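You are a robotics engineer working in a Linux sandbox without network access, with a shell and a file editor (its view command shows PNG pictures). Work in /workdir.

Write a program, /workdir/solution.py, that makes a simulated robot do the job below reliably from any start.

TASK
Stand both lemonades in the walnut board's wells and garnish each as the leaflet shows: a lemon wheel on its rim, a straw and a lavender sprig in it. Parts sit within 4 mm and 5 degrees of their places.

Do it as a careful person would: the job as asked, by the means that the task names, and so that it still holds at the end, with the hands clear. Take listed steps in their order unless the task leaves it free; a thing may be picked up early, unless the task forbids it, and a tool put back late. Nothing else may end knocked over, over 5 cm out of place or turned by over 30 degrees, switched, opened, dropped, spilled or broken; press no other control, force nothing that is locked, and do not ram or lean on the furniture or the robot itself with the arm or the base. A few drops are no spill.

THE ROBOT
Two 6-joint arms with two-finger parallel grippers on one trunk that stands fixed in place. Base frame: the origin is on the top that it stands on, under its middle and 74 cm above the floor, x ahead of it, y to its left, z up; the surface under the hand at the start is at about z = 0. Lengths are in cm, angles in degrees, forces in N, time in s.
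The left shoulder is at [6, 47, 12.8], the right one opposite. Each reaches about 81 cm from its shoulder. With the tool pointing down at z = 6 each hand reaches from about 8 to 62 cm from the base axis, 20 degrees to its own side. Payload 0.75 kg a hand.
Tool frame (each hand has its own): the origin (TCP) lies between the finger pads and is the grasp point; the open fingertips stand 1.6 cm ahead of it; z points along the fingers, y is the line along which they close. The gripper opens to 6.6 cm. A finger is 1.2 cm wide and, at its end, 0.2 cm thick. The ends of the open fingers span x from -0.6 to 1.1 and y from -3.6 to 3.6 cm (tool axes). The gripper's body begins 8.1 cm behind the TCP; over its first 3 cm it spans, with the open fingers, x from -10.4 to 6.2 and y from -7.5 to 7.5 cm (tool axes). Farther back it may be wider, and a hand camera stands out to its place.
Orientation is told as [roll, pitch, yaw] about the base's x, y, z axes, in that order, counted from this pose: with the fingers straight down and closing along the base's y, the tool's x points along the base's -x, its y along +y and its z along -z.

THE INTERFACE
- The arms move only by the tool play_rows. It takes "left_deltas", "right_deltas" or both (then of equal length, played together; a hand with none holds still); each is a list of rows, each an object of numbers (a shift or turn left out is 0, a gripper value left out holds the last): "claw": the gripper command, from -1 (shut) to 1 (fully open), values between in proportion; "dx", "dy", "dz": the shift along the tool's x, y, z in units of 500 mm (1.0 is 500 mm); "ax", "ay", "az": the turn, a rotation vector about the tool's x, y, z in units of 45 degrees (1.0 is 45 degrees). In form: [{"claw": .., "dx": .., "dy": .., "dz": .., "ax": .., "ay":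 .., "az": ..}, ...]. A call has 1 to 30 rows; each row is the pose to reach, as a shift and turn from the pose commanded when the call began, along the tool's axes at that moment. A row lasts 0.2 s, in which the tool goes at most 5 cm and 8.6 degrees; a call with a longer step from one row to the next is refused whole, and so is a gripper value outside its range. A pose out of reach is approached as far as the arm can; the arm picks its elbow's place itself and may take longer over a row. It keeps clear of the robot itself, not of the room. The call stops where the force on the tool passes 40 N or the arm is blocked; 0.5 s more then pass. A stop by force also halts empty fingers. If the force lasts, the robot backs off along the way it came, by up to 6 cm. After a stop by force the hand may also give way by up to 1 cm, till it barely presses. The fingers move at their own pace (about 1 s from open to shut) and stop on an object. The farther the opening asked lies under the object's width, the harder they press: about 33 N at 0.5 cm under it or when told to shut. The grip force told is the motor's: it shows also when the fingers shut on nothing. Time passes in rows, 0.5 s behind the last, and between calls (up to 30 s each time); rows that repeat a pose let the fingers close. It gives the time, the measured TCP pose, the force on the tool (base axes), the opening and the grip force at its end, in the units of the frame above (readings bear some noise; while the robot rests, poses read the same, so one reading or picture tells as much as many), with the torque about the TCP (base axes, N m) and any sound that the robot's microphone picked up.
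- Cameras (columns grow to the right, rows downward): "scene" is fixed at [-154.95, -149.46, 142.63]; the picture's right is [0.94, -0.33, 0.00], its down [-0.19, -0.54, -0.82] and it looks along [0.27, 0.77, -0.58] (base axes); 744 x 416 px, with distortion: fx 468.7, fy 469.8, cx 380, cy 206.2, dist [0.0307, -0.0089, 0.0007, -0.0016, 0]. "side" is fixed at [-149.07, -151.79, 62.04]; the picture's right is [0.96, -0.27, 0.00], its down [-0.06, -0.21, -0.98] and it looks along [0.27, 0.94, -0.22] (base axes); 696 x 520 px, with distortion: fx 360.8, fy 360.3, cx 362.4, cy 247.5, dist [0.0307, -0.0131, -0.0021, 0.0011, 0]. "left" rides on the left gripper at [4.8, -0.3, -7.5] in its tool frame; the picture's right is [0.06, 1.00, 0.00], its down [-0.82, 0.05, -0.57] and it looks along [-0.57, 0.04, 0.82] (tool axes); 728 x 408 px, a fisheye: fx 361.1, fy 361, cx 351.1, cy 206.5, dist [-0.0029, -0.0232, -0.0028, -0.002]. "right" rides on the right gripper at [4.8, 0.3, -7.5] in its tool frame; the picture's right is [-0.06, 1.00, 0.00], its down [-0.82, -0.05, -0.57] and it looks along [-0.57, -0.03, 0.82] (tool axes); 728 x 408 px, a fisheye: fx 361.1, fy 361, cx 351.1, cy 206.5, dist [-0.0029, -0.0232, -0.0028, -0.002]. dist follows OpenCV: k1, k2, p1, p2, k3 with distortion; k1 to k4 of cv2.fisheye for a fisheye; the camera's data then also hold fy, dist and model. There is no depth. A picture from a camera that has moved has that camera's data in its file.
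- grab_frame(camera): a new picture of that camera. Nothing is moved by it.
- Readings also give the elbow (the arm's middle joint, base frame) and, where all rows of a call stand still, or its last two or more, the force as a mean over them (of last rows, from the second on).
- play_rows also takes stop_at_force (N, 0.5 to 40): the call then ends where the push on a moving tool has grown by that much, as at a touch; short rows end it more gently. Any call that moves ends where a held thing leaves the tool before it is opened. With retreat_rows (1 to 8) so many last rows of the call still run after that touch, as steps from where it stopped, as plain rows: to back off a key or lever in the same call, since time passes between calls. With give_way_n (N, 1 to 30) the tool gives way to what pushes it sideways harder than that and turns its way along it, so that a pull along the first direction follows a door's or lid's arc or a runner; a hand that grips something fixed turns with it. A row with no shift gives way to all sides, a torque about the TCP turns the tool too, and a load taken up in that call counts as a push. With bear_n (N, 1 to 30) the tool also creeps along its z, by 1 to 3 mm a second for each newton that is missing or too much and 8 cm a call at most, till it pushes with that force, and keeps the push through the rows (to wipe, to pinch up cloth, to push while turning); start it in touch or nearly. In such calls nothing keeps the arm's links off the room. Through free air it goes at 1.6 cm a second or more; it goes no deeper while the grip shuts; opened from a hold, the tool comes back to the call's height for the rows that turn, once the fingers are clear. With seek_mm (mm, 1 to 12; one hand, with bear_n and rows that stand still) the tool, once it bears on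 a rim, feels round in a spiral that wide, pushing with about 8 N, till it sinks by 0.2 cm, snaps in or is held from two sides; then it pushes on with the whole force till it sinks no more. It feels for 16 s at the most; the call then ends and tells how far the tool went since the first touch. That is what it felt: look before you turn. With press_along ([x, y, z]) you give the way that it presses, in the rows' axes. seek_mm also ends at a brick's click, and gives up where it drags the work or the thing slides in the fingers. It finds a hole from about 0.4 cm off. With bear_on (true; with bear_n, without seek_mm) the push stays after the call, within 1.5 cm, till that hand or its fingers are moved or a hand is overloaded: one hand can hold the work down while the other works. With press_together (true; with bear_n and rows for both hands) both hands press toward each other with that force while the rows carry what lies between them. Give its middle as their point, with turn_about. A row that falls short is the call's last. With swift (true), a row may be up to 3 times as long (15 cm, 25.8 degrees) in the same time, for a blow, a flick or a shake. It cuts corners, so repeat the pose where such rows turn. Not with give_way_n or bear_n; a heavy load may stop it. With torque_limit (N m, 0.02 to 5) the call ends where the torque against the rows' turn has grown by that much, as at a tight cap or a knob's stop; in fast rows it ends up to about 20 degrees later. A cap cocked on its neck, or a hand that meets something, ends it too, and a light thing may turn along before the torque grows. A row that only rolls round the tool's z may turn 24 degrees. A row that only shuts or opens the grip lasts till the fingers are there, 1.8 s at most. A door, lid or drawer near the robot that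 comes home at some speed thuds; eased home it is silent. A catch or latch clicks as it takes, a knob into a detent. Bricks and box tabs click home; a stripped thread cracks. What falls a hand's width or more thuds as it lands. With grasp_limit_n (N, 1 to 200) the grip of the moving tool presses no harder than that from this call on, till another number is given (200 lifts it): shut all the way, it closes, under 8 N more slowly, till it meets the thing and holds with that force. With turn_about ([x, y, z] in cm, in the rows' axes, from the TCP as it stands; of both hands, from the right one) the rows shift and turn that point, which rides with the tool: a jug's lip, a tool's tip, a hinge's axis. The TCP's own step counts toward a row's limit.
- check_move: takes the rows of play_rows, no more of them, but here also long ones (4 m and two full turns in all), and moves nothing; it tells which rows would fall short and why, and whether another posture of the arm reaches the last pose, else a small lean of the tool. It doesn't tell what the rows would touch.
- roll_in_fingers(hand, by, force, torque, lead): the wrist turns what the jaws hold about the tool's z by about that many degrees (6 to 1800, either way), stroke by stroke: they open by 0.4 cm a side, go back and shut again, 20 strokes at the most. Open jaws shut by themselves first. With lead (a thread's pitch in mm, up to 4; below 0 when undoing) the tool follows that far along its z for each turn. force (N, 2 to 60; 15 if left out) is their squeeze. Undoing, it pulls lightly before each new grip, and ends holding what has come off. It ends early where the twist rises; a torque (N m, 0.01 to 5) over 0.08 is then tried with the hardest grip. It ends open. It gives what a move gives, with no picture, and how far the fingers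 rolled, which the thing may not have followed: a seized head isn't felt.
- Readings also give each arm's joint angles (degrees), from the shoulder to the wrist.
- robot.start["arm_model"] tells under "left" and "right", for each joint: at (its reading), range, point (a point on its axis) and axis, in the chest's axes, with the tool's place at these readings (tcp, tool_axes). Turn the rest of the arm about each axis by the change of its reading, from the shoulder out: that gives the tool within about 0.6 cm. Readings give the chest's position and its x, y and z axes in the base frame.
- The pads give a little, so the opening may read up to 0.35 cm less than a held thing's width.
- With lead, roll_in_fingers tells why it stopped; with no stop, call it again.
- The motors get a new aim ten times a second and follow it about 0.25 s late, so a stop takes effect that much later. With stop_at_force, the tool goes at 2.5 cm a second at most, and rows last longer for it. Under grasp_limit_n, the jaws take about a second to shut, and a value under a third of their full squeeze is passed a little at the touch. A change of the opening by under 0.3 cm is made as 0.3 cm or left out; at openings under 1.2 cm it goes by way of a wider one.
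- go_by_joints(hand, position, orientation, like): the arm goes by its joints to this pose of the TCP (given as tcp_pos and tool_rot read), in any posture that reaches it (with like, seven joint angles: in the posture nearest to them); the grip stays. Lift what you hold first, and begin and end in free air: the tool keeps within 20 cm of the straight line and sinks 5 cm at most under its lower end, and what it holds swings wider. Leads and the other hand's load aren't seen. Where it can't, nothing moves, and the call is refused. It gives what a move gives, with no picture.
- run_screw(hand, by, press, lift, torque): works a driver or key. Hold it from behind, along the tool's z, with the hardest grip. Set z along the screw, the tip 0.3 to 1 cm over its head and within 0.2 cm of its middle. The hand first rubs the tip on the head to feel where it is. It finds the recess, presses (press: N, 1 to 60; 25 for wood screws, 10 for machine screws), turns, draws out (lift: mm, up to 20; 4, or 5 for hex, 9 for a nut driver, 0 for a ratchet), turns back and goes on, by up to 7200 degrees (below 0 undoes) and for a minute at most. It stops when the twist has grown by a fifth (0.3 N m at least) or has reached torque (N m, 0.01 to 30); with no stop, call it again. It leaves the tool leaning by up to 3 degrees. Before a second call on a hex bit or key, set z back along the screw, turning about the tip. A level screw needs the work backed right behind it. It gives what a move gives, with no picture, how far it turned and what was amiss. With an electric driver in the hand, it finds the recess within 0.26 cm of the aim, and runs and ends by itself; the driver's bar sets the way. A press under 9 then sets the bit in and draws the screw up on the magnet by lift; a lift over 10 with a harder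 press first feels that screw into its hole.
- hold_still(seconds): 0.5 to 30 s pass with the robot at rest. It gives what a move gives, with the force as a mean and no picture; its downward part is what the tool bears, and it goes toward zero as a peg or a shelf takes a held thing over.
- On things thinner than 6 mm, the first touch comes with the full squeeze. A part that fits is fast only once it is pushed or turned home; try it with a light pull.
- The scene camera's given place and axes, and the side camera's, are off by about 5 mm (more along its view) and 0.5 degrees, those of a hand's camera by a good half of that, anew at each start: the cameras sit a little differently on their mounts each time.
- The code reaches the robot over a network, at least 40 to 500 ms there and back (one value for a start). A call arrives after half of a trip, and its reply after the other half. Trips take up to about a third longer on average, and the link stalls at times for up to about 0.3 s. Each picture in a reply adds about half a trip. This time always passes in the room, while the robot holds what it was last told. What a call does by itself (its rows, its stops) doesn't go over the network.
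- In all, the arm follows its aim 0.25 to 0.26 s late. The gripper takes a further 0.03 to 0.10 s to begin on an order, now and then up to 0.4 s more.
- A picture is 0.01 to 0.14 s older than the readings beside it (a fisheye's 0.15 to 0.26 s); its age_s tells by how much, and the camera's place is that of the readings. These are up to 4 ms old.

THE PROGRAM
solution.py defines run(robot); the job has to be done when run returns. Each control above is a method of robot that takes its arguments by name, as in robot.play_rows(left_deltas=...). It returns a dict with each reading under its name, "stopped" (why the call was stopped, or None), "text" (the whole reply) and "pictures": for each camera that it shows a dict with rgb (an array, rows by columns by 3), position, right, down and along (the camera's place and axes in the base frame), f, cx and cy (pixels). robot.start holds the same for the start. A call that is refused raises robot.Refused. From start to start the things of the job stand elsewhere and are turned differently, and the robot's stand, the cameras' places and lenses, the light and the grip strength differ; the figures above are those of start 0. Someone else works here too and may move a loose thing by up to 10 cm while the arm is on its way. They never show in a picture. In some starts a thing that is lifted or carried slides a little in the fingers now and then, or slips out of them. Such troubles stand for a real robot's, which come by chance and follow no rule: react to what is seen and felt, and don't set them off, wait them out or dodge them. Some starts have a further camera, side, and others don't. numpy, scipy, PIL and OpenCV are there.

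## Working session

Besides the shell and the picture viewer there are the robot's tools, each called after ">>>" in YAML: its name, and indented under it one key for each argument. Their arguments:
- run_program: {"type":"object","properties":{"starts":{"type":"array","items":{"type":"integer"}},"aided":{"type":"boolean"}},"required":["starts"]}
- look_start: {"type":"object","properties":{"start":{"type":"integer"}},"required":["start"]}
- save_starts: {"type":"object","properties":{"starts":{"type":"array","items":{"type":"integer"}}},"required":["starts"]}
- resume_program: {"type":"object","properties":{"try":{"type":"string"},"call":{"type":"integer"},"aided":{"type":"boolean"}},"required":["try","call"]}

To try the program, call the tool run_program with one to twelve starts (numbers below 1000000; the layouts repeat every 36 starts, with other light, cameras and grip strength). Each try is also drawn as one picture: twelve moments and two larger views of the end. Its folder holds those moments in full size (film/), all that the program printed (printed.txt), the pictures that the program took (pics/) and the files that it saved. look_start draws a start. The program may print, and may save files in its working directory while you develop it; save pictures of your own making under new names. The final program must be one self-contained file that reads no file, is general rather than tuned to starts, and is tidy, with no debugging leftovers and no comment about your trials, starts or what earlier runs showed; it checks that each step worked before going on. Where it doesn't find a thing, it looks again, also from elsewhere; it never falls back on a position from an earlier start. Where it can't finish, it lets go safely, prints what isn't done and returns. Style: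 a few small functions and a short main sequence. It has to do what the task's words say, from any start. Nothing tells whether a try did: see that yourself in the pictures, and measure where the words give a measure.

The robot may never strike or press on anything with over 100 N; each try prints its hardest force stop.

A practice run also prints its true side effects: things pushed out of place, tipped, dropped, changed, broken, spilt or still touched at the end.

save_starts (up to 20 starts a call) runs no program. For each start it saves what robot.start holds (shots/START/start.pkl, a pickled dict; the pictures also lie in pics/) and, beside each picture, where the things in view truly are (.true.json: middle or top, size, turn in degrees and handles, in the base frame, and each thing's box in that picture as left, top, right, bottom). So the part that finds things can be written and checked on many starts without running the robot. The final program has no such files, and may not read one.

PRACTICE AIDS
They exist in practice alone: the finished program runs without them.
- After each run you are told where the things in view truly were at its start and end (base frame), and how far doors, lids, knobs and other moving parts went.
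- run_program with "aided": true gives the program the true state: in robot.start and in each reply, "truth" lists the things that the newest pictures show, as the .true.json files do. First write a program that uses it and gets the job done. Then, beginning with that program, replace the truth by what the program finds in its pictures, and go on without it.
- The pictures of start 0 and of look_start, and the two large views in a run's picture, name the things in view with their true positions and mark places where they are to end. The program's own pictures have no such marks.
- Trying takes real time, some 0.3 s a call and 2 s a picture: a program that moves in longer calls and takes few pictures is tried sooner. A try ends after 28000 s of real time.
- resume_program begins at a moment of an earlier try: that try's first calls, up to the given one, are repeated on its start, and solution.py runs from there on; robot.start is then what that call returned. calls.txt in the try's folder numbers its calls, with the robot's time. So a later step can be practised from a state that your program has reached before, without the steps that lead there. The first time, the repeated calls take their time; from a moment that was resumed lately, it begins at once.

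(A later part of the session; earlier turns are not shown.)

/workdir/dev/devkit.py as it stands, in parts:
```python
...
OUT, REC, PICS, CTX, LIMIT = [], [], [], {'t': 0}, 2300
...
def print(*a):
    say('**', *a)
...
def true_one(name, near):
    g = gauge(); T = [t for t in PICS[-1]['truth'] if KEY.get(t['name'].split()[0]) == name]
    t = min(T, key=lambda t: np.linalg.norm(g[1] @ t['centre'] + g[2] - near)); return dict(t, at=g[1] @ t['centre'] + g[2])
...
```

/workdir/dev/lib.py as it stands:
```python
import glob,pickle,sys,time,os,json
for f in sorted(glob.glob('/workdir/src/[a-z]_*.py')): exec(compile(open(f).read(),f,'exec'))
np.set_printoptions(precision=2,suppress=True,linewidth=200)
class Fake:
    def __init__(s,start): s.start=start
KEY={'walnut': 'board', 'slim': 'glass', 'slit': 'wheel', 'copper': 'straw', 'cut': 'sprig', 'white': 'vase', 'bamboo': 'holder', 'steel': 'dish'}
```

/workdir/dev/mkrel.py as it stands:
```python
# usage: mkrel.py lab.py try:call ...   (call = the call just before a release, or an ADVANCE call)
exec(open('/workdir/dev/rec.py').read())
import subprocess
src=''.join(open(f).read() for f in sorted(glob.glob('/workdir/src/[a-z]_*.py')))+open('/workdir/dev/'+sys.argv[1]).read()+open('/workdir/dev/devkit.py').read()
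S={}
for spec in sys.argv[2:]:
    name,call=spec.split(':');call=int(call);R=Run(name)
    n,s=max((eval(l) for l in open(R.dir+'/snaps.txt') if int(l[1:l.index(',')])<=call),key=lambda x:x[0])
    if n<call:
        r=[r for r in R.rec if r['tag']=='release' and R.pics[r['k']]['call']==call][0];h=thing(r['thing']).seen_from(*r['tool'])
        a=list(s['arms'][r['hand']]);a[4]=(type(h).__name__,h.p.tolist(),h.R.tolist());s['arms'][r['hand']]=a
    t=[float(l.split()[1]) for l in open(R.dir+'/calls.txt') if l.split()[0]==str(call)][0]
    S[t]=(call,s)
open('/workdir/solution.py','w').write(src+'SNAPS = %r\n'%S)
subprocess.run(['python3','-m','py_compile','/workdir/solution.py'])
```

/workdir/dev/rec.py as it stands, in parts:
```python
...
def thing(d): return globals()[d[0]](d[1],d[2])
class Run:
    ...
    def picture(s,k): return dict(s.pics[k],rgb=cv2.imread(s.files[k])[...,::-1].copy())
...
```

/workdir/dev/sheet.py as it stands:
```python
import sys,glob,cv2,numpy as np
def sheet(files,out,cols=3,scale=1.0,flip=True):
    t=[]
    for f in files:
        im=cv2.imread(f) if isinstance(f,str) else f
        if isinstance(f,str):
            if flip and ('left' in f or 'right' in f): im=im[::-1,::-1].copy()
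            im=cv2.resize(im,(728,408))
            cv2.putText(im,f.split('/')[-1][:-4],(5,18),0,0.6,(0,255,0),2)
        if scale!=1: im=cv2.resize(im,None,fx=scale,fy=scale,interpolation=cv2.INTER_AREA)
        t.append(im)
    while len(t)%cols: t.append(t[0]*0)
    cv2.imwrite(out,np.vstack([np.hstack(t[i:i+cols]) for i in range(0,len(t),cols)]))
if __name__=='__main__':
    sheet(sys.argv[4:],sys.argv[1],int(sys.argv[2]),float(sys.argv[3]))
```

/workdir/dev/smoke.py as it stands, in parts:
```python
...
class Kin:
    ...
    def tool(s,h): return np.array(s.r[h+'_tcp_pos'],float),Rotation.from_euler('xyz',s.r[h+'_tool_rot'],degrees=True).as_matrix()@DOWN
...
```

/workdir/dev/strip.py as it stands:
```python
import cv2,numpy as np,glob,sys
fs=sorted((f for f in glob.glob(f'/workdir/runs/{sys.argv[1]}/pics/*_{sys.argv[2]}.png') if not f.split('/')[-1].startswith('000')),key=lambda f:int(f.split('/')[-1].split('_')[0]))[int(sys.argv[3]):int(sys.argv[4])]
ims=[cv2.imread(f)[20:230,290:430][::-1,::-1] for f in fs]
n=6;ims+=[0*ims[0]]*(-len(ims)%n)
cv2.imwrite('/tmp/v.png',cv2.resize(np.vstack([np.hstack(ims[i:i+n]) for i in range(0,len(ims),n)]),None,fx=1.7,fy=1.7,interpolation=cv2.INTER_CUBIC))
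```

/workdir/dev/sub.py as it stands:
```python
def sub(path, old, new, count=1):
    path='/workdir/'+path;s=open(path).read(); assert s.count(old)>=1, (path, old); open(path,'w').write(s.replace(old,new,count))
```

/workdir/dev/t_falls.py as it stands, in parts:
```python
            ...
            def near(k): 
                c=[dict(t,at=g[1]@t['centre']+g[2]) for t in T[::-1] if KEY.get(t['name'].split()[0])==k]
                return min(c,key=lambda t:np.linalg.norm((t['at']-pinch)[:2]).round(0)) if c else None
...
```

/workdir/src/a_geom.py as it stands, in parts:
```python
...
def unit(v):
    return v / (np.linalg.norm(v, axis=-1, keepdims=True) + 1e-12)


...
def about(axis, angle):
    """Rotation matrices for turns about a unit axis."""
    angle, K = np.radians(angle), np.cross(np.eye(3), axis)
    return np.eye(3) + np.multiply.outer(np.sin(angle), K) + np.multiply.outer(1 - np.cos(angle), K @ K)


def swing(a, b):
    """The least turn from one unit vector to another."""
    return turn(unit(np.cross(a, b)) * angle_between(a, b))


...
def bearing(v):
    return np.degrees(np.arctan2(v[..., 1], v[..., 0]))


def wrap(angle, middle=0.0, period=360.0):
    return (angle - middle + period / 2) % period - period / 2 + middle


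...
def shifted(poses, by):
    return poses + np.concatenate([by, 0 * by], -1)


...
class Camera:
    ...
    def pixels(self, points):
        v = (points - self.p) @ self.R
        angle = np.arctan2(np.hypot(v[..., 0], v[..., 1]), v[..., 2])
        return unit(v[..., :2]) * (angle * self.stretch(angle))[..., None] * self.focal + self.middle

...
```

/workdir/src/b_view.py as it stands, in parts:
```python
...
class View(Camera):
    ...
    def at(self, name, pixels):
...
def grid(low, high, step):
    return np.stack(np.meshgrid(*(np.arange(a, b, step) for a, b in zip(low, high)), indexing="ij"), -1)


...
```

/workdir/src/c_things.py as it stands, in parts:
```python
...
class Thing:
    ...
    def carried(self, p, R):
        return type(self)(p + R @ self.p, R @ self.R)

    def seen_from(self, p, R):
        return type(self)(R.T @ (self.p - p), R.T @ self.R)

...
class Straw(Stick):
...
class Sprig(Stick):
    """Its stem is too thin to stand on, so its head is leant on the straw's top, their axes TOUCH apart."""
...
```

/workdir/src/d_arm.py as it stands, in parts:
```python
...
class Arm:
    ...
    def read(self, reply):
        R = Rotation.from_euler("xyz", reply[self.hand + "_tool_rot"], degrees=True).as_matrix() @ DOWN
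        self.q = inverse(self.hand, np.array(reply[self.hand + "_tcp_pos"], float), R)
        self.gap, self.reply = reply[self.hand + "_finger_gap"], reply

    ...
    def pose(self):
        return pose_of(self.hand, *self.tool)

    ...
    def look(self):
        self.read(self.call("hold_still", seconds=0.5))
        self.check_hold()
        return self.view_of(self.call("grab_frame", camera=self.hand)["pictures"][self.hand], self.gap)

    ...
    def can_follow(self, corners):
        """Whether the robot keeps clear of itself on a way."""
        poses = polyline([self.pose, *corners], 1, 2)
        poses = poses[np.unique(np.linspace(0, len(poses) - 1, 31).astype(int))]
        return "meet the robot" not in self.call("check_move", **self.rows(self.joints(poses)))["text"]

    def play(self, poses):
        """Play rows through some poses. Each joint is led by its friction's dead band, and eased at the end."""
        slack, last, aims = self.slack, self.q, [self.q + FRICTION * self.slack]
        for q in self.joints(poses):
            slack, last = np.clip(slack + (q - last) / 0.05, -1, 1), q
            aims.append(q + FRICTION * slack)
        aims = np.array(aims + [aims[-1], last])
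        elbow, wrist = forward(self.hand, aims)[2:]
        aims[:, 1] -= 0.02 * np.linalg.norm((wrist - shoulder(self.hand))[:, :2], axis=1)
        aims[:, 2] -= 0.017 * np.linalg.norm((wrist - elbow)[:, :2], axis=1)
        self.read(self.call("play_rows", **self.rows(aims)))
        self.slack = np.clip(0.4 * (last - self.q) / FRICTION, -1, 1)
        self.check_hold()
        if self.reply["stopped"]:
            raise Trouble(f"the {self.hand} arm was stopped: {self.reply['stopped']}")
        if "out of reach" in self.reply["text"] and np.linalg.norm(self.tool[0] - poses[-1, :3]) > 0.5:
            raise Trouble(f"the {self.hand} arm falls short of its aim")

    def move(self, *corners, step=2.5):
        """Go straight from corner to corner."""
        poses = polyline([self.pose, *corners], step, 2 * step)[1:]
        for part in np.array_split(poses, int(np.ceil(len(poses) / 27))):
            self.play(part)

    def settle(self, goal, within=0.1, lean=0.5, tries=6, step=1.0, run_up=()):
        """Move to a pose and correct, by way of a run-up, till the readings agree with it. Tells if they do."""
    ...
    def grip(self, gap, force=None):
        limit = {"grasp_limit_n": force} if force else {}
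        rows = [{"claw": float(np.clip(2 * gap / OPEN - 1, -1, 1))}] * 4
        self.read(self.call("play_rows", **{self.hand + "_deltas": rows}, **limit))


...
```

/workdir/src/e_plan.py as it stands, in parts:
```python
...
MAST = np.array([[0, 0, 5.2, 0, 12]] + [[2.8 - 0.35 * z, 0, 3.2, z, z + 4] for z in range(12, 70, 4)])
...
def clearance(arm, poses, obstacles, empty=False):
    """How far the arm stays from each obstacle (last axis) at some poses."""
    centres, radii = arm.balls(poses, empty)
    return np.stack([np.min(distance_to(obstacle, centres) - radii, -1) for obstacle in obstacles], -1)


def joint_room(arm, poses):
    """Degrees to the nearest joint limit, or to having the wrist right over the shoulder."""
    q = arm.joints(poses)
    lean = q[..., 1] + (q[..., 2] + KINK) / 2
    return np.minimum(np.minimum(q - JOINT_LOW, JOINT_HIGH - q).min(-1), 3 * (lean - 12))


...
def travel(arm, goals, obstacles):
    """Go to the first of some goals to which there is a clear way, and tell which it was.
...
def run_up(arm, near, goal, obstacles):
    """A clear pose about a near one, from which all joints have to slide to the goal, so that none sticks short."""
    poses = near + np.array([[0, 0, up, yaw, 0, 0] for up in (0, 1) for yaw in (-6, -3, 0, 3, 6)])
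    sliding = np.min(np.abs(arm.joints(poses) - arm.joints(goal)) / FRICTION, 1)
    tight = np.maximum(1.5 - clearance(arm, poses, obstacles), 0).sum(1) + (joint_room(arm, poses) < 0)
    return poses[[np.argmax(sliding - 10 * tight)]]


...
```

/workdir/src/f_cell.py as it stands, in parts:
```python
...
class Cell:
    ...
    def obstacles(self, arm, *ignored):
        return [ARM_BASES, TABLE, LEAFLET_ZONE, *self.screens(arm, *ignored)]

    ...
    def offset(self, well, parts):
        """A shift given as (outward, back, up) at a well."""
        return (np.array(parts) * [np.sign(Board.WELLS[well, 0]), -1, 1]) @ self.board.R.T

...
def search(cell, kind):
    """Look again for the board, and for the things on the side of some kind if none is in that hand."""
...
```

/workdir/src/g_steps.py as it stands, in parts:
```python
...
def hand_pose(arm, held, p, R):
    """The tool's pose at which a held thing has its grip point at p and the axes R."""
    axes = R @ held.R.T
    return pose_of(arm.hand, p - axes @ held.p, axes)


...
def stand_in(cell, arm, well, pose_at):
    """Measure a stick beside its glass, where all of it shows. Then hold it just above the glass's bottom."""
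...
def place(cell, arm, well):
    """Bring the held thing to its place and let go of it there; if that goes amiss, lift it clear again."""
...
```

View /workdir/runs/034_start29/film.png

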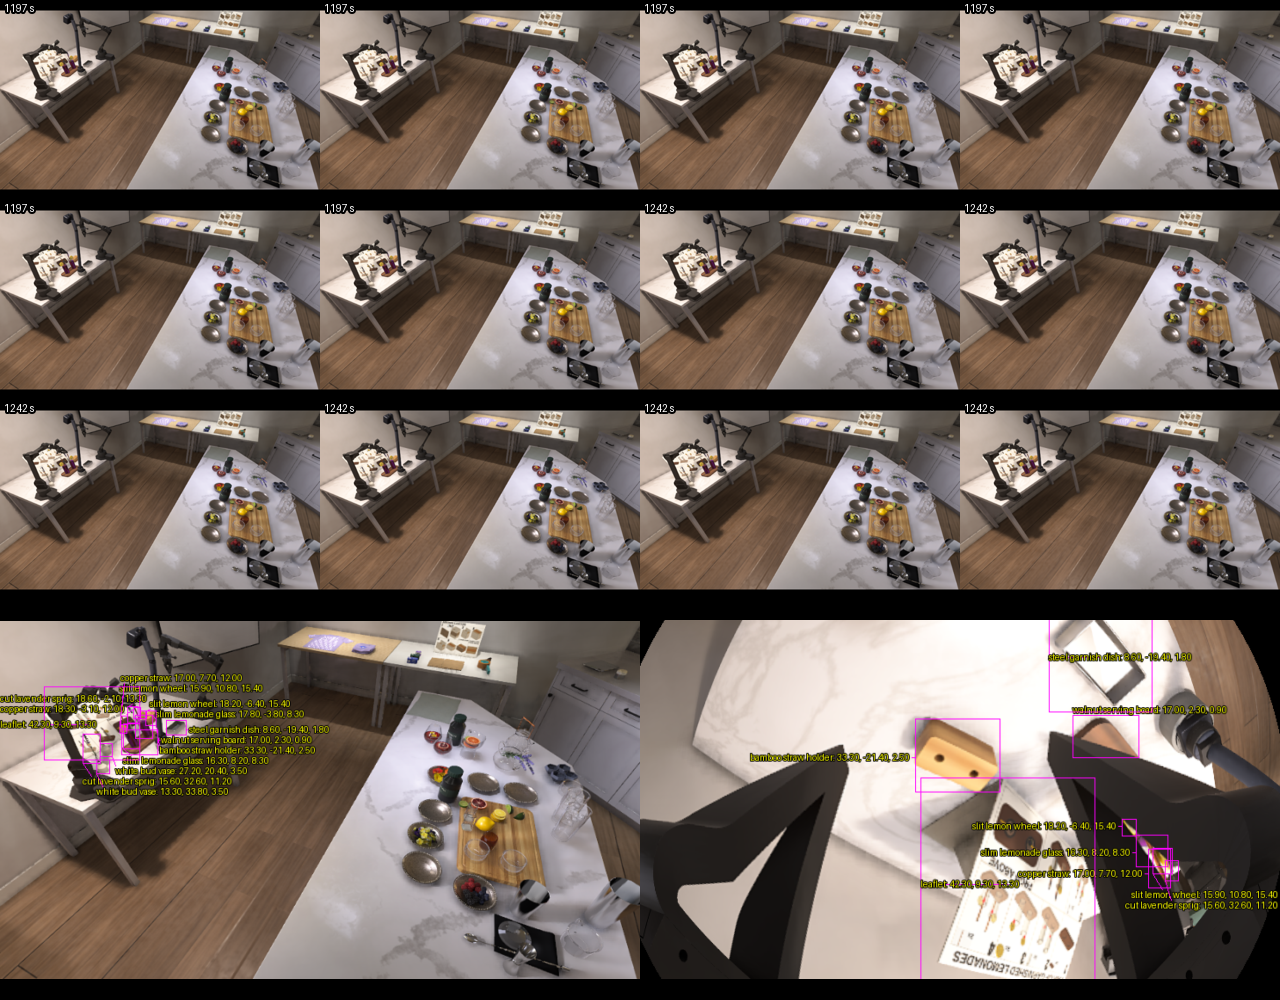

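```bash
cd /workdir && cat > dev/lab6.py <<'E'


def truths(arm, near):
    v = arm.look(); return v, true_one('Sprig', near), true_one('Straw', near)


def moved_in(held, hue, centre, before, after):
    points = centre + grid((-1.6, -2), (1.6, 2), 0.01)[..., :1] * Y + grid((-1.6, -2), (1.6, 2), 0.01)[..., 1:] * held.R[:, 2]
    old, new = (view.at(hue, view.pixels(view.tool[0] + points @ view.tool[1].T)) for view in (before, after))
    match = cv2.matchTemplate(np.float32(new), np.float32(old[80:-80, 80:-80]), cv2.TM_CCOEFF_NORMED)
    return (np.array(np.unravel_index(np.argmax(match), match.shape)) - (80, 80)) / 100


def lab(cell):
    arm = next(a for a in cell.arms.values() if a.held); thing = arm.held.carried(*arm.tool); near = thing.place(11.5 * Z)
    well = int(np.argmin([np.linalg.norm(cell.placed[Glass, w].p[:2] - near[:2]) for w in (0, 1)]))
    _, s, w = truths(arm, near); off = near - s['at']; off[2] = 0
    cell.placed[Straw, well] = Straw(w['at'] + off + 8.3 * Z, np.eye(3))
    seat = cell.seat(Sprig, well); u = unit(seat.R[:, 2] * [1, 1, 0]); v = np.cross(Z, u); low = Sprig.STAGES[-1]
    def pose_at(stage, a):
        R0 = about(Z, a) @ thing.R
        return hand_pose(arm, arm.held, seat.p + cell.offset(well, stage), swing(R0[:, 2], seat.R[:, 2]) @ R0)
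    a = wrap(bearing(u) - arm.pose[3]); way = [pose_at(low, x) for x in np.linspace(0, a, 9)]
    builtins.print('turn', a, 'room', joint_room(arm, np.array(way)).round(), 'clear', clearance(arm, np.array(way), [MAST]).round(1).T, arm.can_follow(way))
    arm.move(*way, step=1.2); arm.settle(way[-1], .15, tries=2, step=.6); goal = pose_at(.15 * Z, a)
    arm.settle(goal, np.array([0.09, 0.09, 0.14]), .3, 8, 0.7, run_up(arm, way[-1], goal, cell.obstacles(arm)))
    ref, s, w = truths(arm, near); held, arm.held = arm.held, None; base = arm.pose; p, R = arm.tool
    top = R.T @ (w['at'] + off + 9.5 * Z - p); y = R[:, 1]
    builtins.print('start', s['centre'], s['tilt'], w['centre'], 'straw in tool', top, 'head', held.place(19.5 * Z))
    for shift in (0, .1, .2, .3, .1, 0, -.1, -.2, -.3, -.1, 0):
        arm.grip(1.25)
        if shift or arm.gap > 1.3 or 'out' in dir(): arm.move(shifted(base, shift * y), step=.3)
        out = 'shift %5.2f hand %s' % (shift, np.array([u, y, Z]) @ (arm.tool[0] - p))
        for gap in (1.25, 1.7):
            if gap > 1.3: arm.grip(gap)
            view, s, w = truths(arm, near); h = moved_in(held, 'bloom', held.place(20 * Z), ref, view); t = moved_in(held, 'copper', top, ref, view)
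            out += ' | gap %.2f head %s straw %s rel %5.2f t%d' % (arm.gap, h, t, h[0] - t[0], s['tilt'])
        builtins.print(out)
        if s['tilt'] > 5 or w['tilt'] > 1: break
E
python3 dev/mkrel.py lab6.py 030_start29:757
```

```text
(no output)
```

>>> resume_program:
  try: "030_start29"
  call: 757
  aided: true

```text
start 29: the program ran to its end; ended at 1242 s after 29 calls; force stops 0; side effects: none; picture: runs/035_start29/film.png
truly, at the start (base frame, cm): walnut serving board middle [17.0, 2.3, 0.9], turned -82.0 degrees; slim lemonade glass middle [3.5, 20.2, 7.5], turned -90.0 degrees; slit lemon wheel middle [4.8, -17.2, 3.2], turned 9.0 degrees; copper straw middle [32.6, -18.7, 10.6], turned -75.0 degrees; cut lavender sprig middle [27.6, 17.8, 11.2], turned -95.0 degrees; slim lemonade glass middle [15.5, 23.1, 7.5], turned -111.0 degrees; slit lemon wheel middle [5.7, -22.7, 3.2], turned 9.0 degrees; copper straw middle [34.0, -24.1, 10.6], turned -75.0 degrees; cut lavender sprig middle [15.5, 32.4, 11.2], turned -56.0 degrees; leaflet middle [42.3, 9.3, 13.3], turned -92.0 degrees; white bud vase middle [27.2, 20.3, 3.5], turned -94.0 degrees; bamboo straw holder middle [33.3, -21.4, 2.5], turned -75.0 degrees; white bud vase middle [13.3, 33.8, 3.5], turned -54.0 degrees; steel garnish dish middle [8.6, -19.4, 1.8], turned -81.0 degrees
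truly, at the end (base frame, cm): walnut serving board middle [17.0, 2.3, 0.9], turned -82.0 degrees; slim lemonade glass middle [17.8, -3.8, 8.3], turned -69.0 degrees; slit lemon wheel middle [18.2, -6.4, 15.4], turned -82.0 degrees; copper straw middle [18.3, -3.1, 12.0], turned -53.0 degrees; cut lavender sprig middle [15.6, -3.7, 13.4], turned -19.0 degrees; slim lemonade glass middle [16.3, 8.2, 8.3], turned -165.0 degrees; slit lemon wheel middle [15.9, 10.8, 15.4], turned 100.0 degrees; copper straw middle [17.0, 7.7, 12.0], turned -57.0 degrees; cut lavender sprig middle [15.6, 32.6, 11.2], turned -57.0 degrees; steel garnish dish middle [8.6, -19.4, 1.8], turned -82.0 degrees; leaflet middle [42.3, 9.3, 13.3], turned -92.0 degrees; bamboo straw holder middle [33.3, -21.4, 2.5], turned -75.0 degrees; white bud vase middle [27.2, 20.4, 3.5], turned -93.0 degrees; white bud vase middle [13.3, 33.8, 3.5], turned -54.0 degrees
turn 135.45863661019018 room [38. 20.  4.  0. 14. 32. 49. 32. 12.] clear [[4.  4.  4.  4.  4.  4.  2.4 0.7 2. ]] True
start [17.4, -3.1, 13.7] 1 [18.4, -3.1, 12.0] straw in tool [ 1.21 -0.08  3.28] head [ 1.68 -0.05  2.16]
shift  0.00 hand [-0.01  0.   -0.02] | gap 1.25 head [-0.07 -0.34] straw [-0.08 -0.4 ] rel  0.01 t0 | gap 1.73 head [-0.33 -0.38] straw [-0.35 -0.44] rel  0.02 t1
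shift  0.10 hand [-0.    0.07 -0.33] | gap 1.34 head [-0.63  0.01] straw [0.2  0.46] rel -0.83 t8 | gap 1.73 head [-0.59  0.75] straw [0.19 0.39] rel -0.78 t8
```

```bash
cd /workdir && cat > /tmp/a.py <<'E'
exec(open('/workdir/dev/rec.py').read())
np.set_printoptions(precision=3,suppress=True)
for n in ('032_start29','035_start29'):
    R=Run(n)
    for p in R.pics:
        if p['hand']=='left': print(p['call'],np.array(p['position']),np.array(p['along']),p.get('age_s'))
E
python3 /tmp/a.py; python3 dev/strip.py 035_start29 left 1 13; cat runs/035_start29/out.txt | cut -c1-150
```

```text
758 [21.98  4.7  24.54] [-0.481 -0.876  0.022] 0.162
761 [21.98  4.7  24.56] [-0.481 -0.876  0.023] 0.175
764 [21.99  4.7  24.58] [-0.482 -0.876  0.023] 0.179
767 [22.    4.72 24.61] [-0.48  -0.877  0.021] 0.16
770 [22.01  4.71 24.65] [-0.48  -0.877  0.021] 0.164
773 [21.98  4.67 24.71] [-0.483 -0.875  0.028] 0.168
776 [21.98  4.69 24.73] [-0.483 -0.875  0.028] 0.169
758 [21.98  4.7  24.54] [-0.481 -0.876  0.022] 0.172
761 [21.98  4.7  24.56] [-0.481 -0.876  0.023] 0.175
773 [ 6.86 -5.98 24.61] [ 0.981  0.193 -0.026] 0.17
776 [ 6.85 -5.98 24.59] [ 0.981  0.193 -0.027] 0.164
779 [ 6.85 -5.98 24.59] [ 0.981  0.193 -0.027] 0.157
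783 [ 6.86 -5.93 24.28] [ 0.981  0.195 -0.025] 0.159
786 [ 6.85 -5.92 24.35] [ 0.981  0.195 -0.024] 0.177
 767  1218 p3      settle 2 NO [-0.08 -0.11 -0.33] [ 0.43 -0.07 -0.13] F [-0.4, -1.2, -0.1]
 771  1228 p3      settle 4 ok [0.02 0.06 0.07] [-0.05 -0.11 -0.02] F [0.2, 3.7, -1.4]
 774  1231 p4     grip 1.25 left [15.26 -3.14 24.38 11.62 54.   -0.22] F [0.1, -1.1, -0.2] gap 1.25
 777  1234 p5     grip 1.7 left [15.26 -3.14 24.37 11.52 54.   -0.12] F [0.2, 2.3, -0.1] gap 1.73
 780  1237 p6     grip 1.25 left [15.26 -3.14 24.31 11.52 54.1  -0.02] F [-0.3, 4.5, -1.3] gap 1.34
 784  1241 p7     grip 1.7 left [15.25 -3.06 24.13 11.11 54.22  0.48] F [0.5, 3.6, -2.1] gap 1.73
 786  1242 p8   real 55 s cpu 1
```

View /tmp/v.png

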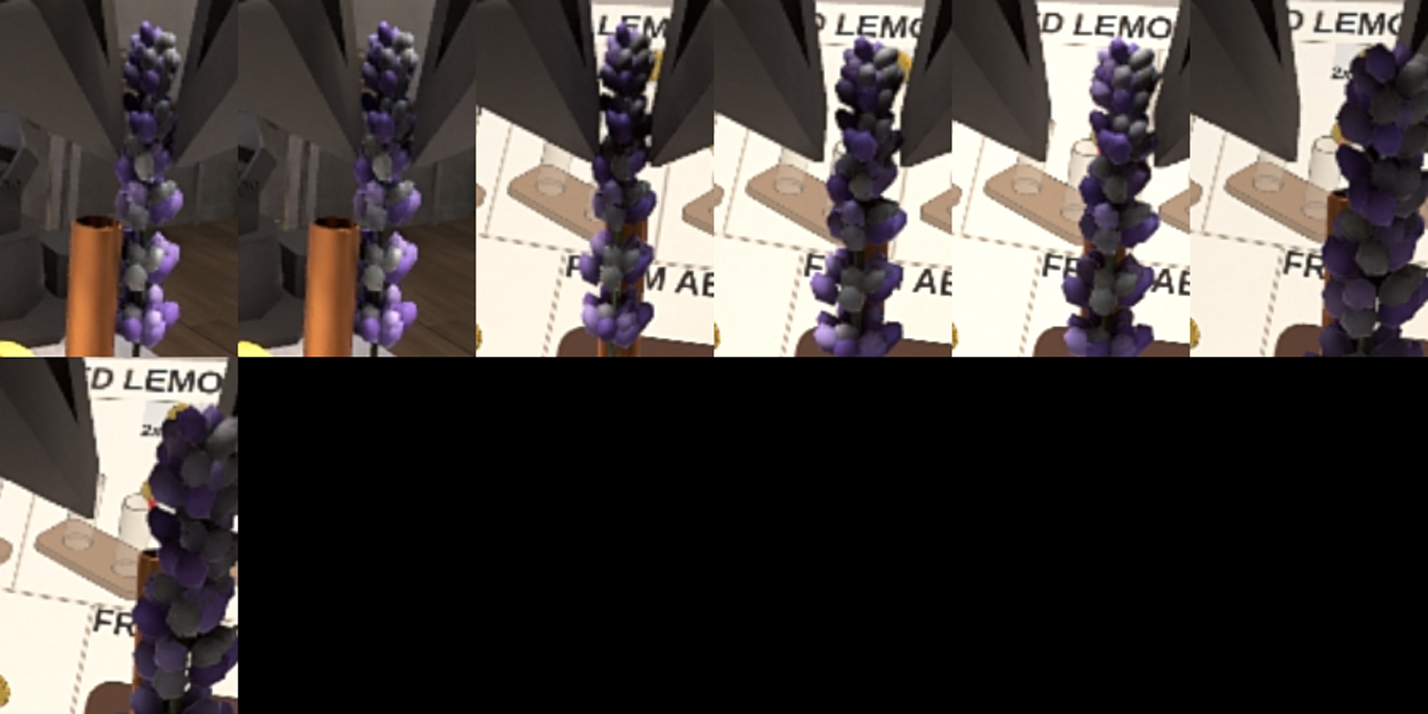

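```bash
cd /workdir && cat > dev/lab5.py <<'E'


def truths(arm, near):
    arm.look(); return true_one('Sprig', near), true_one('Straw', near)


def lab(cell):
    t0 = time.time(); rnd = np.random.default_rng(int(t0))
    arm = next(a for a in cell.arms.values() if a.held); thing = arm.held.carried(*arm.tool); near = thing.place(11.5 * Z)
    well = int(np.argmin([np.linalg.norm(cell.placed[Glass, w].p[:2] - near[:2]) for w in (0, 1)]))
    s, w = truths(arm, near); R0 = thing.R; off = near - s['at']; off[2] = 0; dz = near[2] - s['at'][2]
    u = unit(thing.R[:, 2] * [1, 1, 0]); v = np.cross(Z, u); straw = (w['at'] + off) * [1, 1, 0]
    for trial in range(60):
        if time.time() - t0 > 600: break
        D, side, drop = DD, rnd.uniform(-SS, SS), DROP_
        foot = straw - D * u + side * v + (2 + dz) * Z; axis = unit(20 * Z + (D - 1.05) * u)
        def pose_at(stage):
            return hand_pose(arm, arm.held, foot + 21.6 * axis + cell.offset(well, stage), swing(R0[:, 2], axis) @ R0)
        low = Sprig.STAGES[-1]; goal = pose_at(drop * Z)
        arm.settle(pose_at(low), .15, tries=2, step=.6)
        arm.settle(goal, np.array([0.09, 0.09, 0.14]), .3, 6, 0.7, run_up(arm, pose_at(low), goal, cell.obstacles(arm)))
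        a, w = truths(arm, near); thing = arm.held.carried(*arm.tool); held, arm.held = arm.held, None
        top = w['at'] - a['at'] - 8.2 * thing.R[:, 2]
        for gap in GAPS_: arm.grip(gap)
        b, w2 = truths(arm, near); mv = b['at'] - a['at']
        builtins.print('%2d z %.1f t%d ahead %.2f left %5.2f (%5.2f) -> t%d moved %.1f %.1f straw t%d' % (trial, a['centre'][2], a['tilt'], top @ u, top @ v, -side, b['tilt'], mv @ u, mv @ v, w2['tilt']))
        if b['tilt'] > 5 or w2['tilt'] > 1: break
        arm.grip(0, 3); b, w = truths(arm, near); straw = (w['at'] + off) * [1, 1, 0]
        foot = thing.place(0 * Z) + (a['at'] + off - thing.place(11.5 * Z)) * .5; foot[2] = b['at'][2] - 11.5
        axis = unit(b['at'] + off - foot); p, R = arm.tool
        held = Sprig(foot + 21.6 * axis + dz * Z, swing(thing.R[:, 2], axis) @ thing.R).seen_from(p, R); mid = held.place(11.5 * Z); head = held.p * [1, 0, 1]
        axis = unit(head - mid); arm.held = Sprig(mid + 10.1 * axis, swing(held.R[:, 2], axis) @ held.R)
DD, SS, DROP_, GAPS_ = 1.8, .15, .15, (1.15, 1.45, 1.8, 3)
E
python3 dev/mkrel.py lab5.py 030_start29:757
```

```text
(no output)
```

>>> resume_program:
  try: "030_start29"
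  call: 757
  aided: true

```text
start 29: the program ran to its end; ended at 1241 s after 32 calls; force stops 0; side effects: none; picture: runs/036_start29/film.png
truly, at the start (base frame, cm): walnut serving board middle [17.0, 2.3, 0.9], turned -82.0 degrees; slim lemonade glass middle [3.5, 20.2, 7.5], turned -90.0 degrees; slit lemon wheel middle [4.8, -17.2, 3.2], turned 9.0 degrees; copper straw middle [32.6, -18.7, 10.6], turned -75.0 degrees; cut lavender sprig middle [27.6, 17.8, 11.2], turned -95.0 degrees; slim lemonade glass middle [15.5, 23.1, 7.5], turned -111.0 degrees; slit lemon wheel middle [5.7, -22.7, 3.2], turned 9.0 degrees; copper straw middle [34.0, -24.1, 10.6], turned -75.0 degrees; cut lavender sprig middle [15.5, 32.4, 11.2], turned -56.0 degrees; leaflet middle [42.3, 9.3, 13.3], turned -92.0 degrees; white bud vase middle [27.2, 20.3, 3.5], turned -94.0 degrees; bamboo straw holder middle [33.3, -21.4, 2.5], turned -75.0 degrees; white bud vase middle [13.3, 33.8, 3.5], turned -54.0 degrees; steel garnish dish middle [8.6, -19.4, 1.8], turned -81.0 degrees
truly, at the end (base frame, cm): walnut serving board middle [17.0, 2.3, 0.9], turned -82.0 degrees; slim lemonade glass middle [17.8, -3.8, 8.3], turned -69.0 degrees; slit lemon wheel middle [18.2, -6.4, 15.4], turned -82.0 degrees; copper straw middle [18.3, -3.1, 12.0], turned -53.0 degrees; cut lavender sprig middle [18.5, -2.0, 13.2], turned -137.0 degrees; slim lemonade glass middle [16.3, 8.2, 8.3], turned -165.0 degrees; slit lemon wheel middle [15.9, 10.8, 15.4], turned 100.0 degrees; copper straw middle [17.0, 7.7, 12.0], turned -57.0 degrees; cut lavender sprig middle [15.6, 32.6, 11.2], turned -57.0 degrees; steel garnish dish middle [8.6, -19.4, 1.8], turned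 -82.0 degrees; leaflet middle [42.3, 9.3, 13.3], turned -92.0 degrees; white bud vase middle [27.2, 20.4, 3.5], turned -93.0 degrees; bamboo straw holder middle [33.3, -21.4, 2.5], turned -75.0 degrees; white bud vase middle [13.3, 33.8, 3.5], turned -54.0 degrees
 0 z 13.5 t3 ahead 1.07 left  0.07 ( 0.11) -> t3 moved 0.0 0.0 straw t0
 1 z 13.5 t2 ahead 1.10 left -0.17 (-0.11) -> t12 moved 1.6 0.9 straw t0
```

```bash
cd /workdir && python3 - <<'E'
exec(open('/workdir/dev/sub.py').read())
sub('dev/lab5.py',"D, side, drop = DD, rnd.uniform(-SS, SS), DROP_","D, side, drop = DD, SS * (trial // 2 + 1) * (-1) ** trial, DROP_")
sub('dev/lab5.py',"= 1.8, .15, .15,","= 2.4, .06, .15,")
E
python3 dev/mkrel.py lab5.py 030_start29:757
```

```text
(no output)
```

>>> resume_program:
  try: "030_start29"
  call: 757
  aided: true

```text
start 29: the program ran to its end; ended at 1223 s after 18 calls; force stops 0; side effects: none; picture: runs/037_start29/film.png
truly, at the start (base frame, cm): walnut serving board middle [17.0, 2.3, 0.9], turned -82.0 degrees; slim lemonade glass middle [3.5, 20.2, 7.5], turned -90.0 degrees; slit lemon wheel middle [4.8, -17.2, 3.2], turned 9.0 degrees; copper straw middle [32.6, -18.7, 10.6], turned -75.0 degrees; cut lavender sprig middle [27.6, 17.8, 11.2], turned -95.0 degrees; slim lemonade glass middle [15.5, 23.1, 7.5], turned -111.0 degrees; slit lemon wheel middle [5.7, -22.7, 3.2], turned 9.0 degrees; copper straw middle [34.0, -24.1, 10.6], turned -75.0 degrees; cut lavender sprig middle [15.5, 32.4, 11.2], turned -56.0 degrees; leaflet middle [42.3, 9.3, 13.3], turned -92.0 degrees; white bud vase middle [27.2, 20.3, 3.5], turned -94.0 degrees; bamboo straw holder middle [33.3, -21.4, 2.5], turned -75.0 degrees; white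 bud vase middle [13.3, 33.8, 3.5], turned -54.0 degrees; steel garnish dish middle [8.6, -19.4, 1.8], turned -81.0 degrees
truly, at the end (base frame, cm): walnut serving board middle [17.0, 2.3, 0.9], turned -82.0 degrees; slim lemonade glass middle [17.8, -3.8, 8.3], turned -69.0 degrees; slit lemon wheel middle [18.2, -6.4, 15.4], turned -82.0 degrees; copper straw middle [18.3, -3.1, 12.0], turned -53.0 degrees; cut lavender sprig middle [18.2, -2.2, 13.0], turned -109.0 degrees; slim lemonade glass middle [16.3, 8.2, 8.3], turned -165.0 degrees; slit lemon wheel middle [15.9, 10.8, 15.4], turned 100.0 degrees; copper straw middle [17.0, 7.7, 12.0], turned -57.0 degrees; cut lavender sprig middle [15.6, 32.6, 11.2], turned -57.0 degrees; steel garnish dish middle [8.6, -19.4, 1.8], turned -82.0 degrees; leaflet middle [42.3, 9.3, 13.3], turned -92.0 degrees; white bud vase middle [27.2, 20.4, 3.5], turned -93.0 degrees; bamboo straw holder middle [33.3, -21.4, 2.5], turned -75.0 degrees; white bud vase middle [13.3, 33.8, 3.5], turned -54.0 degrees
 0 z 13.5 t4 ahead 1.13 left -0.16 (-0.06) -> t17 moved 1.6 0.7 straw t0
```

```bash
cd /workdir && cat > dev/lab6.py <<'E'


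def truths(arm, near):
    v = arm.look(); return v, true_one('Sprig', near), true_one('Straw', near)


def moved_in(held, hue, centre, before, after):
    points = centre + grid((-1.6, -2), (1.6, 2), 0.01)[..., :1] * Y + grid((-1.6, -2), (1.6, 2), 0.01)[..., 1:] * held.R[:, 2]
    old, new = (view.at(hue, view.pixels(view.tool[0] + points @ view.tool[1].T)) for view in (before, after))
    match = cv2.matchTemplate(np.float32(new), np.float32(old[80:-80, 80:-80]), cv2.TM_CCOEFF_NORMED)
    return (np.array(np.unravel_index(np.argmax(match), match.shape)) - (80, 80)) / 100


def lab(cell):
    arm = next(a for a in cell.arms.values() if a.held); thing = arm.held.carried(*arm.tool); near = thing.place(11.5 * Z)
    well = int(np.argmin([np.linalg.norm(cell.placed[Glass, w].p[:2] - near[:2]) for w in (0, 1)]))
    Sprig.SEAT, Sprig.TOUCH, Sprig.DROP = (-.6, -1.15, 1.25), 1.08, .2
    seat = cell.seat(Sprig, well); u = unit(seat.R[:, 2] * [1, 1, 0]); v = np.cross(Z, u); low = Sprig.STAGES[-1]
    def pose_at(stage, a=wrap(bearing(u) - arm.pose[3])):
        R0 = about(Z, a) @ thing.R; seat = cell.seat(Sprig, well)
        return hand_pose(arm, arm.held, seat.p + cell.offset(well, stage), swing(R0[:, 2], seat.R[:, 2]) @ R0)
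    arm.move(pose_at(low, 0), pose_at(Sprig.STAGES[-2], 0), step=1)
    travel(arm, [pose_at(Sprig.STAGES[0])], cell.obstacles(arm))
    stand_in(cell, arm, well, pose_at)
    ref, s, w = truths(arm, near); held, arm.held = arm.held, None; base = arm.pose; p, R = arm.tool; y = R[:, 1]
    builtins.print('start', s['centre'], s['tilt'], w['centre'], 'call', CTX['n'])
    for shift in (0, .1, .2, .1, 0, -.1, -.2, -.1, 0):
        arm.grip(1.25)
        if 'out' in dir(): arm.move(shifted(base, shift * y), step=.3)
        out = 'shift %5.2f hand %s' % (shift, np.array([u, y, Z]) @ (arm.tool[0] - p))
        for gap in (1.25, 1.7):
            if gap > 1.3: arm.grip(gap)
            view, s, w = truths(arm, near); h = moved_in(held, 'bloom', held.place(20 * Z), ref, view)
            out += ' | gap %.2f head %s at %5.2f t%d yaw %d' % (arm.gap, h, h[0] + y @ (arm.tool[0] - p), s['tilt'], s['yaw'])
        builtins.print(out)
        if s['tilt'] > 5 or w['tilt'] > 1: break
E
python3 dev/mkrel.py lab6.py 030_start29:757
```

```text
(no output)
```

>>> resume_program:
  try: "030_start29"
  call: 757
  aided: true

```text
start 29: the program ran to its end; ended at 1286 s after 54 calls; force stops 0; side effects: gn sprig1 broken; picture: runs/038_start29/film.png
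truly, at the start (base frame, cm): walnut serving board middle [17.0, 2.3, 0.9], turned -82.0 degrees; slim lemonade glass middle [3.5, 20.2, 7.5], turned -90.0 degrees; slit lemon wheel middle [4.8, -17.2, 3.2], turned 9.0 degrees; copper straw middle [32.6, -18.7, 10.6], turned -75.0 degrees; cut lavender sprig middle [27.6, 17.8, 11.2], turned -95.0 degrees; slim lemonade glass middle [15.5, 23.1, 7.5], turned -111.0 degrees; slit lemon wheel middle [5.7, -22.7, 3.2], turned 9.0 degrees; copper straw middle [34.0, -24.1, 10.6], turned -75.0 degrees; cut lavender sprig middle [15.5, 32.4, 11.2], turned -56.0 degrees; leaflet middle [42.3, 9.3, 13.3], turned -92.0 degrees; white bud vase middle [27.2, 20.3, 3.5], turned -94.0 degrees; bamboo straw holder middle [33.3, -21.4, 2.5], turned -75.0 degrees; white bud vase middle [13.3, 33.8, 3.5], turned -54.0 degrees; steel garnish dish middle [8.6, -19.4, 1.8], turned -81.0 degrees
truly, at the end (base frame, cm): walnut serving board middle [17.0, 2.3, 0.9], turned -82.0 degrees; slim lemonade glass middle [17.7, -3.8, 8.3], turned -68.0 degrees; slit lemon wheel middle [18.0, -6.6, 15.4], turned -77.0 degrees; copper straw middle [18.5, -5.1, 11.9], turned -51.0 degrees; cut lavender sprig middle [16.7, -1.1, 15.6], turned -20.0 degrees; slim lemonade glass middle [16.3, 8.2, 8.3], turned -165.0 degrees; slit lemon wheel middle [15.9, 10.8, 15.4], turned 100.0 degrees; copper straw middle [17.0, 7.7, 12.0], turned -57.0 degrees; cut lavender sprig middle [15.6, 32.6, 11.2], turned -57.0 degrees; steel garnish dish middle [8.6, -19.4, 1.8], turned -82.0 degrees; leaflet middle [42.3, 9.3, 13.3], turned -92.0 degrees; bamboo straw holder middle [33.3, -21.4, 2.5], turned -75.0 degrees; white bud vase middle [27.2, 20.4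, 3.5], turned -93.0 degrees; white bud vase middle [13.3, 33.8, 3.5], turned -54.0 degrees
CRASH lf.move(*run_up[:again], goal, step=step)
    ~~~~~~~~~^^^^^^^^^^^^^^^^^^^^^^^^^^^^^^^^^^
  File "solution.py", line 800, in move
    self.play(part)
    ~~~~~~~~~^^^^^^
  File "solution.py", line 790, in play
    self.check_hold()
    ~~~~~~~~~~~~~~~^^
  File "solution.py", line 753, in check_hold
    raise Slipped(self, thing)
<run_path>.Slipped: the lavender sprig has slipped out of the fingers
```

```bash
cd /workdir && cut -c1-220 runs/038_start29/out.txt | head -14; cat > /tmp/a.py <<'E'
exec(open('/workdir/dev/rec.py').read())
R=Run('038_start29')
ims=[cv2.resize(R.picture(k)['rgb'][...,::-1],None,fx=.66,fy=.66)[::-1,::-1] for k in (2,3,6,10,12,len(R.pics)-1)]
cv2.imwrite('/tmp/v.png',np.vstack([np.hstack(ims[:3]),np.hstack(ims[3:])]))
for p in R.pics: print(p['call'],p['hand'],[(t['centre'],t['tilt']) for t in p['truth'] if 'sprig' in t['name'] and t['centre'][1]<20])
E
python3 /tmp/a.py
```

```text
 764  1214 p2      settle 1 ok [-0.01 -0.11 -0.11] [-0.08  0.18 -0.04] F [0.0, -0.2, -0.7]
 802  1262 p14    compare #0 Sprig at [15.46  2.36 14.14] tilt 2.84 | err [-0.09  0.1   0.04] true tilt 3 | q 41:70/50:70/37:70/54:64/53:63/33:70/19:31 66:143/85:145/22:99/79:136/65:154/72:137/0:0 49:124/64:124/46:112/36
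 802  1262 p14    plumb #1 Sprig at [15.48  2.33 14.25] tilt 2.29 | err [-0.07  0.07  0.15] true tilt 3 coarse [2.72 0.43] fine [2.27 0.35] sd [0.07 0.11 0.11] q 54:103/65:103/51:103/70:103/66:103/54:103
 808  1277 p14     settle 3 NO [ 0.58  4.25 -2.86] [ 0.08  0.09 -0.35] F [0.3, 1.3, -0.3]
 811  1286 p14  !! play_rows ['stopped in row 6 (left hand): the held thing left the tool; the commanded pose is now the measured one']
 811  1286 p14  Traceback (most recent call last):
  File "solution.py", line 1726, in run
    try: _run(Spy(robot))
         ~~~~^^^^^^^^^^^^
  File "solution.py", line 1723, in <lambda>
    if "lab" in globals(): _run = lambda robot: lab(restore(robot))
                                                ~~~^^^^^^^^^^^^^^^^
  File "solution.py", line 1604, in lab
    stand_in(cell, arm, well, pose_at)
758 left [([17.1, -3.3, 13.6], 2)]
759 right [([17.1, -3.3, 13.6], 2)]
768 right [([16.6, 2.1, 14.0], 3)]
770 left [([16.6, 2.1, 14.0], 3)]
775 right [([16.6, 2.1, 14.0], 3)]
777 left [([16.6, 2.1, 14.0], 3)]
781 right [([16.6, 2.1, 14.0], 3)]
783 left [([16.6, 2.1, 14.0], 3)]
787 right [([16.6, 2.1, 14.1], 3)]
789 left [([16.6, 2.1, 14.1], 3)]
793 right [([16.6, 2.1, 14.1], 3)]
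795 left [([16.6, 2.1, 14.1], 3)]
800 right [([16.6, 2.1, 14.1], 3)]
802 left [([16.6, 2.1, 14.1], 3)]
```

View /tmp/v.png

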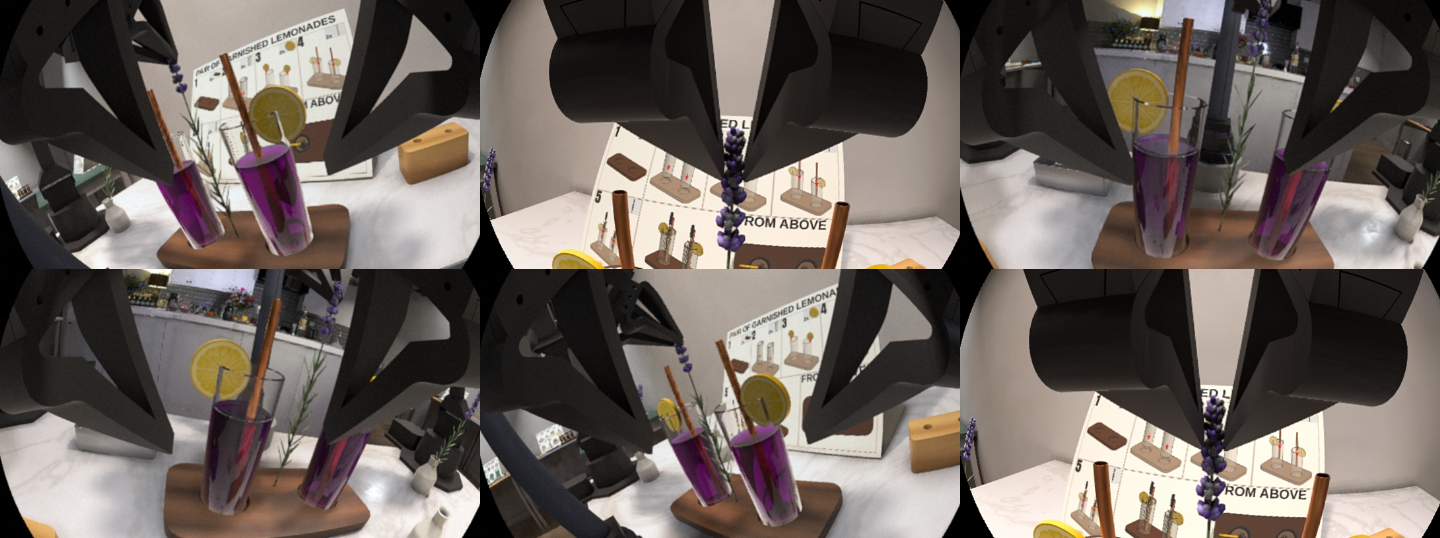

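```bash
cd /workdir && python3 - <<'E'
exec(open('/workdir/dev/sub.py').read())
sub('src/d_arm.py','''        if "out of reach" in self.reply["text"] and np.linalg.norm(self.tool[0] - poses[-1, :3]) > 0.5:''','''        if np.linalg.norm(self.tool[0] - poses[-1, :3]) > (0.5 if "out of reach" in self.reply["text"] else 1.8):''')
sub('dev/lab5.py',"D, side, drop = DD, SS * (trial // 2 + 1) * (-1) ** trial, DROP_","D, side, drop = DD, rnd.uniform(-SS, SS), DROP_")
sub('dev/lab5.py',"(D - 1.05)","(D - .9)")
sub('dev/lab5.py',"= 2.4, .06, .15,","= 1.7, .05, .25,")
sub('dev/lab5.py',"moved %.1f %.1f straw t%d' %","moved %.1f %.1f straw t%d dyaw %d' %")
sub('dev/lab5.py',"w2['tilt']))","w2['tilt'], b['yaw'] - a['yaw']))")
E
python3 dev/mkrel.py lab5.py 030_start29:757; grep -h "settle" runs/030_*/out.txt | python3 -c "
import sys,re,numpy as np
m=[np.linalg.norm([float(x) for x in re.search(r'\[(.*?)\]',l).group(1).split()]) for l in sys.stdin if re.search(r'settle \d',l)]
print(len(m),np.sort(m)[-12:].round(2))"
```

```text
887 [0.4  0.41 0.43 0.43 0.44 0.45 0.45 0.49 0.52 0.52 0.54 0.75]
```

>>> resume_program:
  try: "030_start29"
  call: 757
  aided: true

```text
start 29: the program ran to its end; ended at 1250 s after 36 calls; force stops 0; side effects: none; picture: runs/039_start29/film.png
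truly, at the start (base frame, cm): walnut serving board middle [17.0, 2.3, 0.9], turned -82.0 degrees; slim lemonade glass middle [3.5, 20.2, 7.5], turned -90.0 degrees; slit lemon wheel middle [4.8, -17.2, 3.2], turned 9.0 degrees; copper straw middle [32.6, -18.7, 10.6], turned -75.0 degrees; cut lavender sprig middle [27.6, 17.8, 11.2], turned -95.0 degrees; slim lemonade glass middle [15.5, 23.1, 7.5], turned -111.0 degrees; slit lemon wheel middle [5.7, -22.7, 3.2], turned 9.0 degrees; copper straw middle [34.0, -24.1, 10.6], turned -75.0 degrees; cut lavender sprig middle [15.5, 32.4, 11.2], turned -56.0 degrees; leaflet middle [42.3, 9.3, 13.3], turned -92.0 degrees; white bud vase middle [27.2, 20.3, 3.5], turned -94.0 degrees; bamboo straw holder middle [33.3, -21.4, 2.5], turned -75.0 degrees; white bud vase middle [13.3, 33.8, 3.5], turned -54.0 degrees; steel garnish dish middle [8.6, -19.4, 1.8], turned -81.0 degrees
truly, at the end (base frame, cm): walnut serving board middle [17.0, 2.3, 0.9], turned -82.0 degrees; slim lemonade glass middle [17.8, -3.8, 8.3], turned -69.0 degrees; slit lemon wheel middle [18.2, -6.4, 15.4], turned -81.0 degrees; copper straw middle [18.6, -5.0, 11.9], turned -52.0 degrees; cut lavender sprig middle [19.1, -2.4, 13.2], turned -153.0 degrees; slim lemonade glass middle [16.3, 8.2, 8.3], turned -165.0 degrees; slit lemon wheel middle [15.9, 10.8, 15.4], turned 100.0 degrees; copper straw middle [17.0, 7.7, 12.0], turned -57.0 degrees; cut lavender sprig middle [15.6, 32.6, 11.2], turned -57.0 degrees; steel garnish dish middle [8.6, -19.4, 1.8], turned -82.0 degrees; leaflet middle [42.3, 9.3, 13.3], turned -92.0 degrees; white bud vase middle [27.2, 20.4, 3.5], turned -93.0 degrees; bamboo straw holder middle [33.3, -21.4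, 2.5], turned -75.0 degrees; white bud vase middle [13.3, 33.8, 3.5], turned -54.0 degrees
 0 z 13.8 t3 ahead 1.05 left  0.02 ( 0.03) -> t3 moved 0.0 0.0 straw t0 dyaw 0
 1 z 13.8 t2 ahead 0.95 left  0.01 (-0.01) -> t13 moved 2.1 0.7 straw t11 dyaw -1
```

```bash
cd /workdir && python3 - <<'E'
exec(open('/workdir/dev/sub.py').read())
sub('dev/lab5.py',"(D - .9)","(D - 1.0)")
sub('dev/lab5.py',"= 1.7, .05, .25, (1.15, 1.45, 1.8, 3)","= 1.7, .05, .2, (1.32, 1.7, 2.1, 3)")
E
python3 dev/mkrel.py lab5.py 030_start29:757
```

```text
(no output)
```

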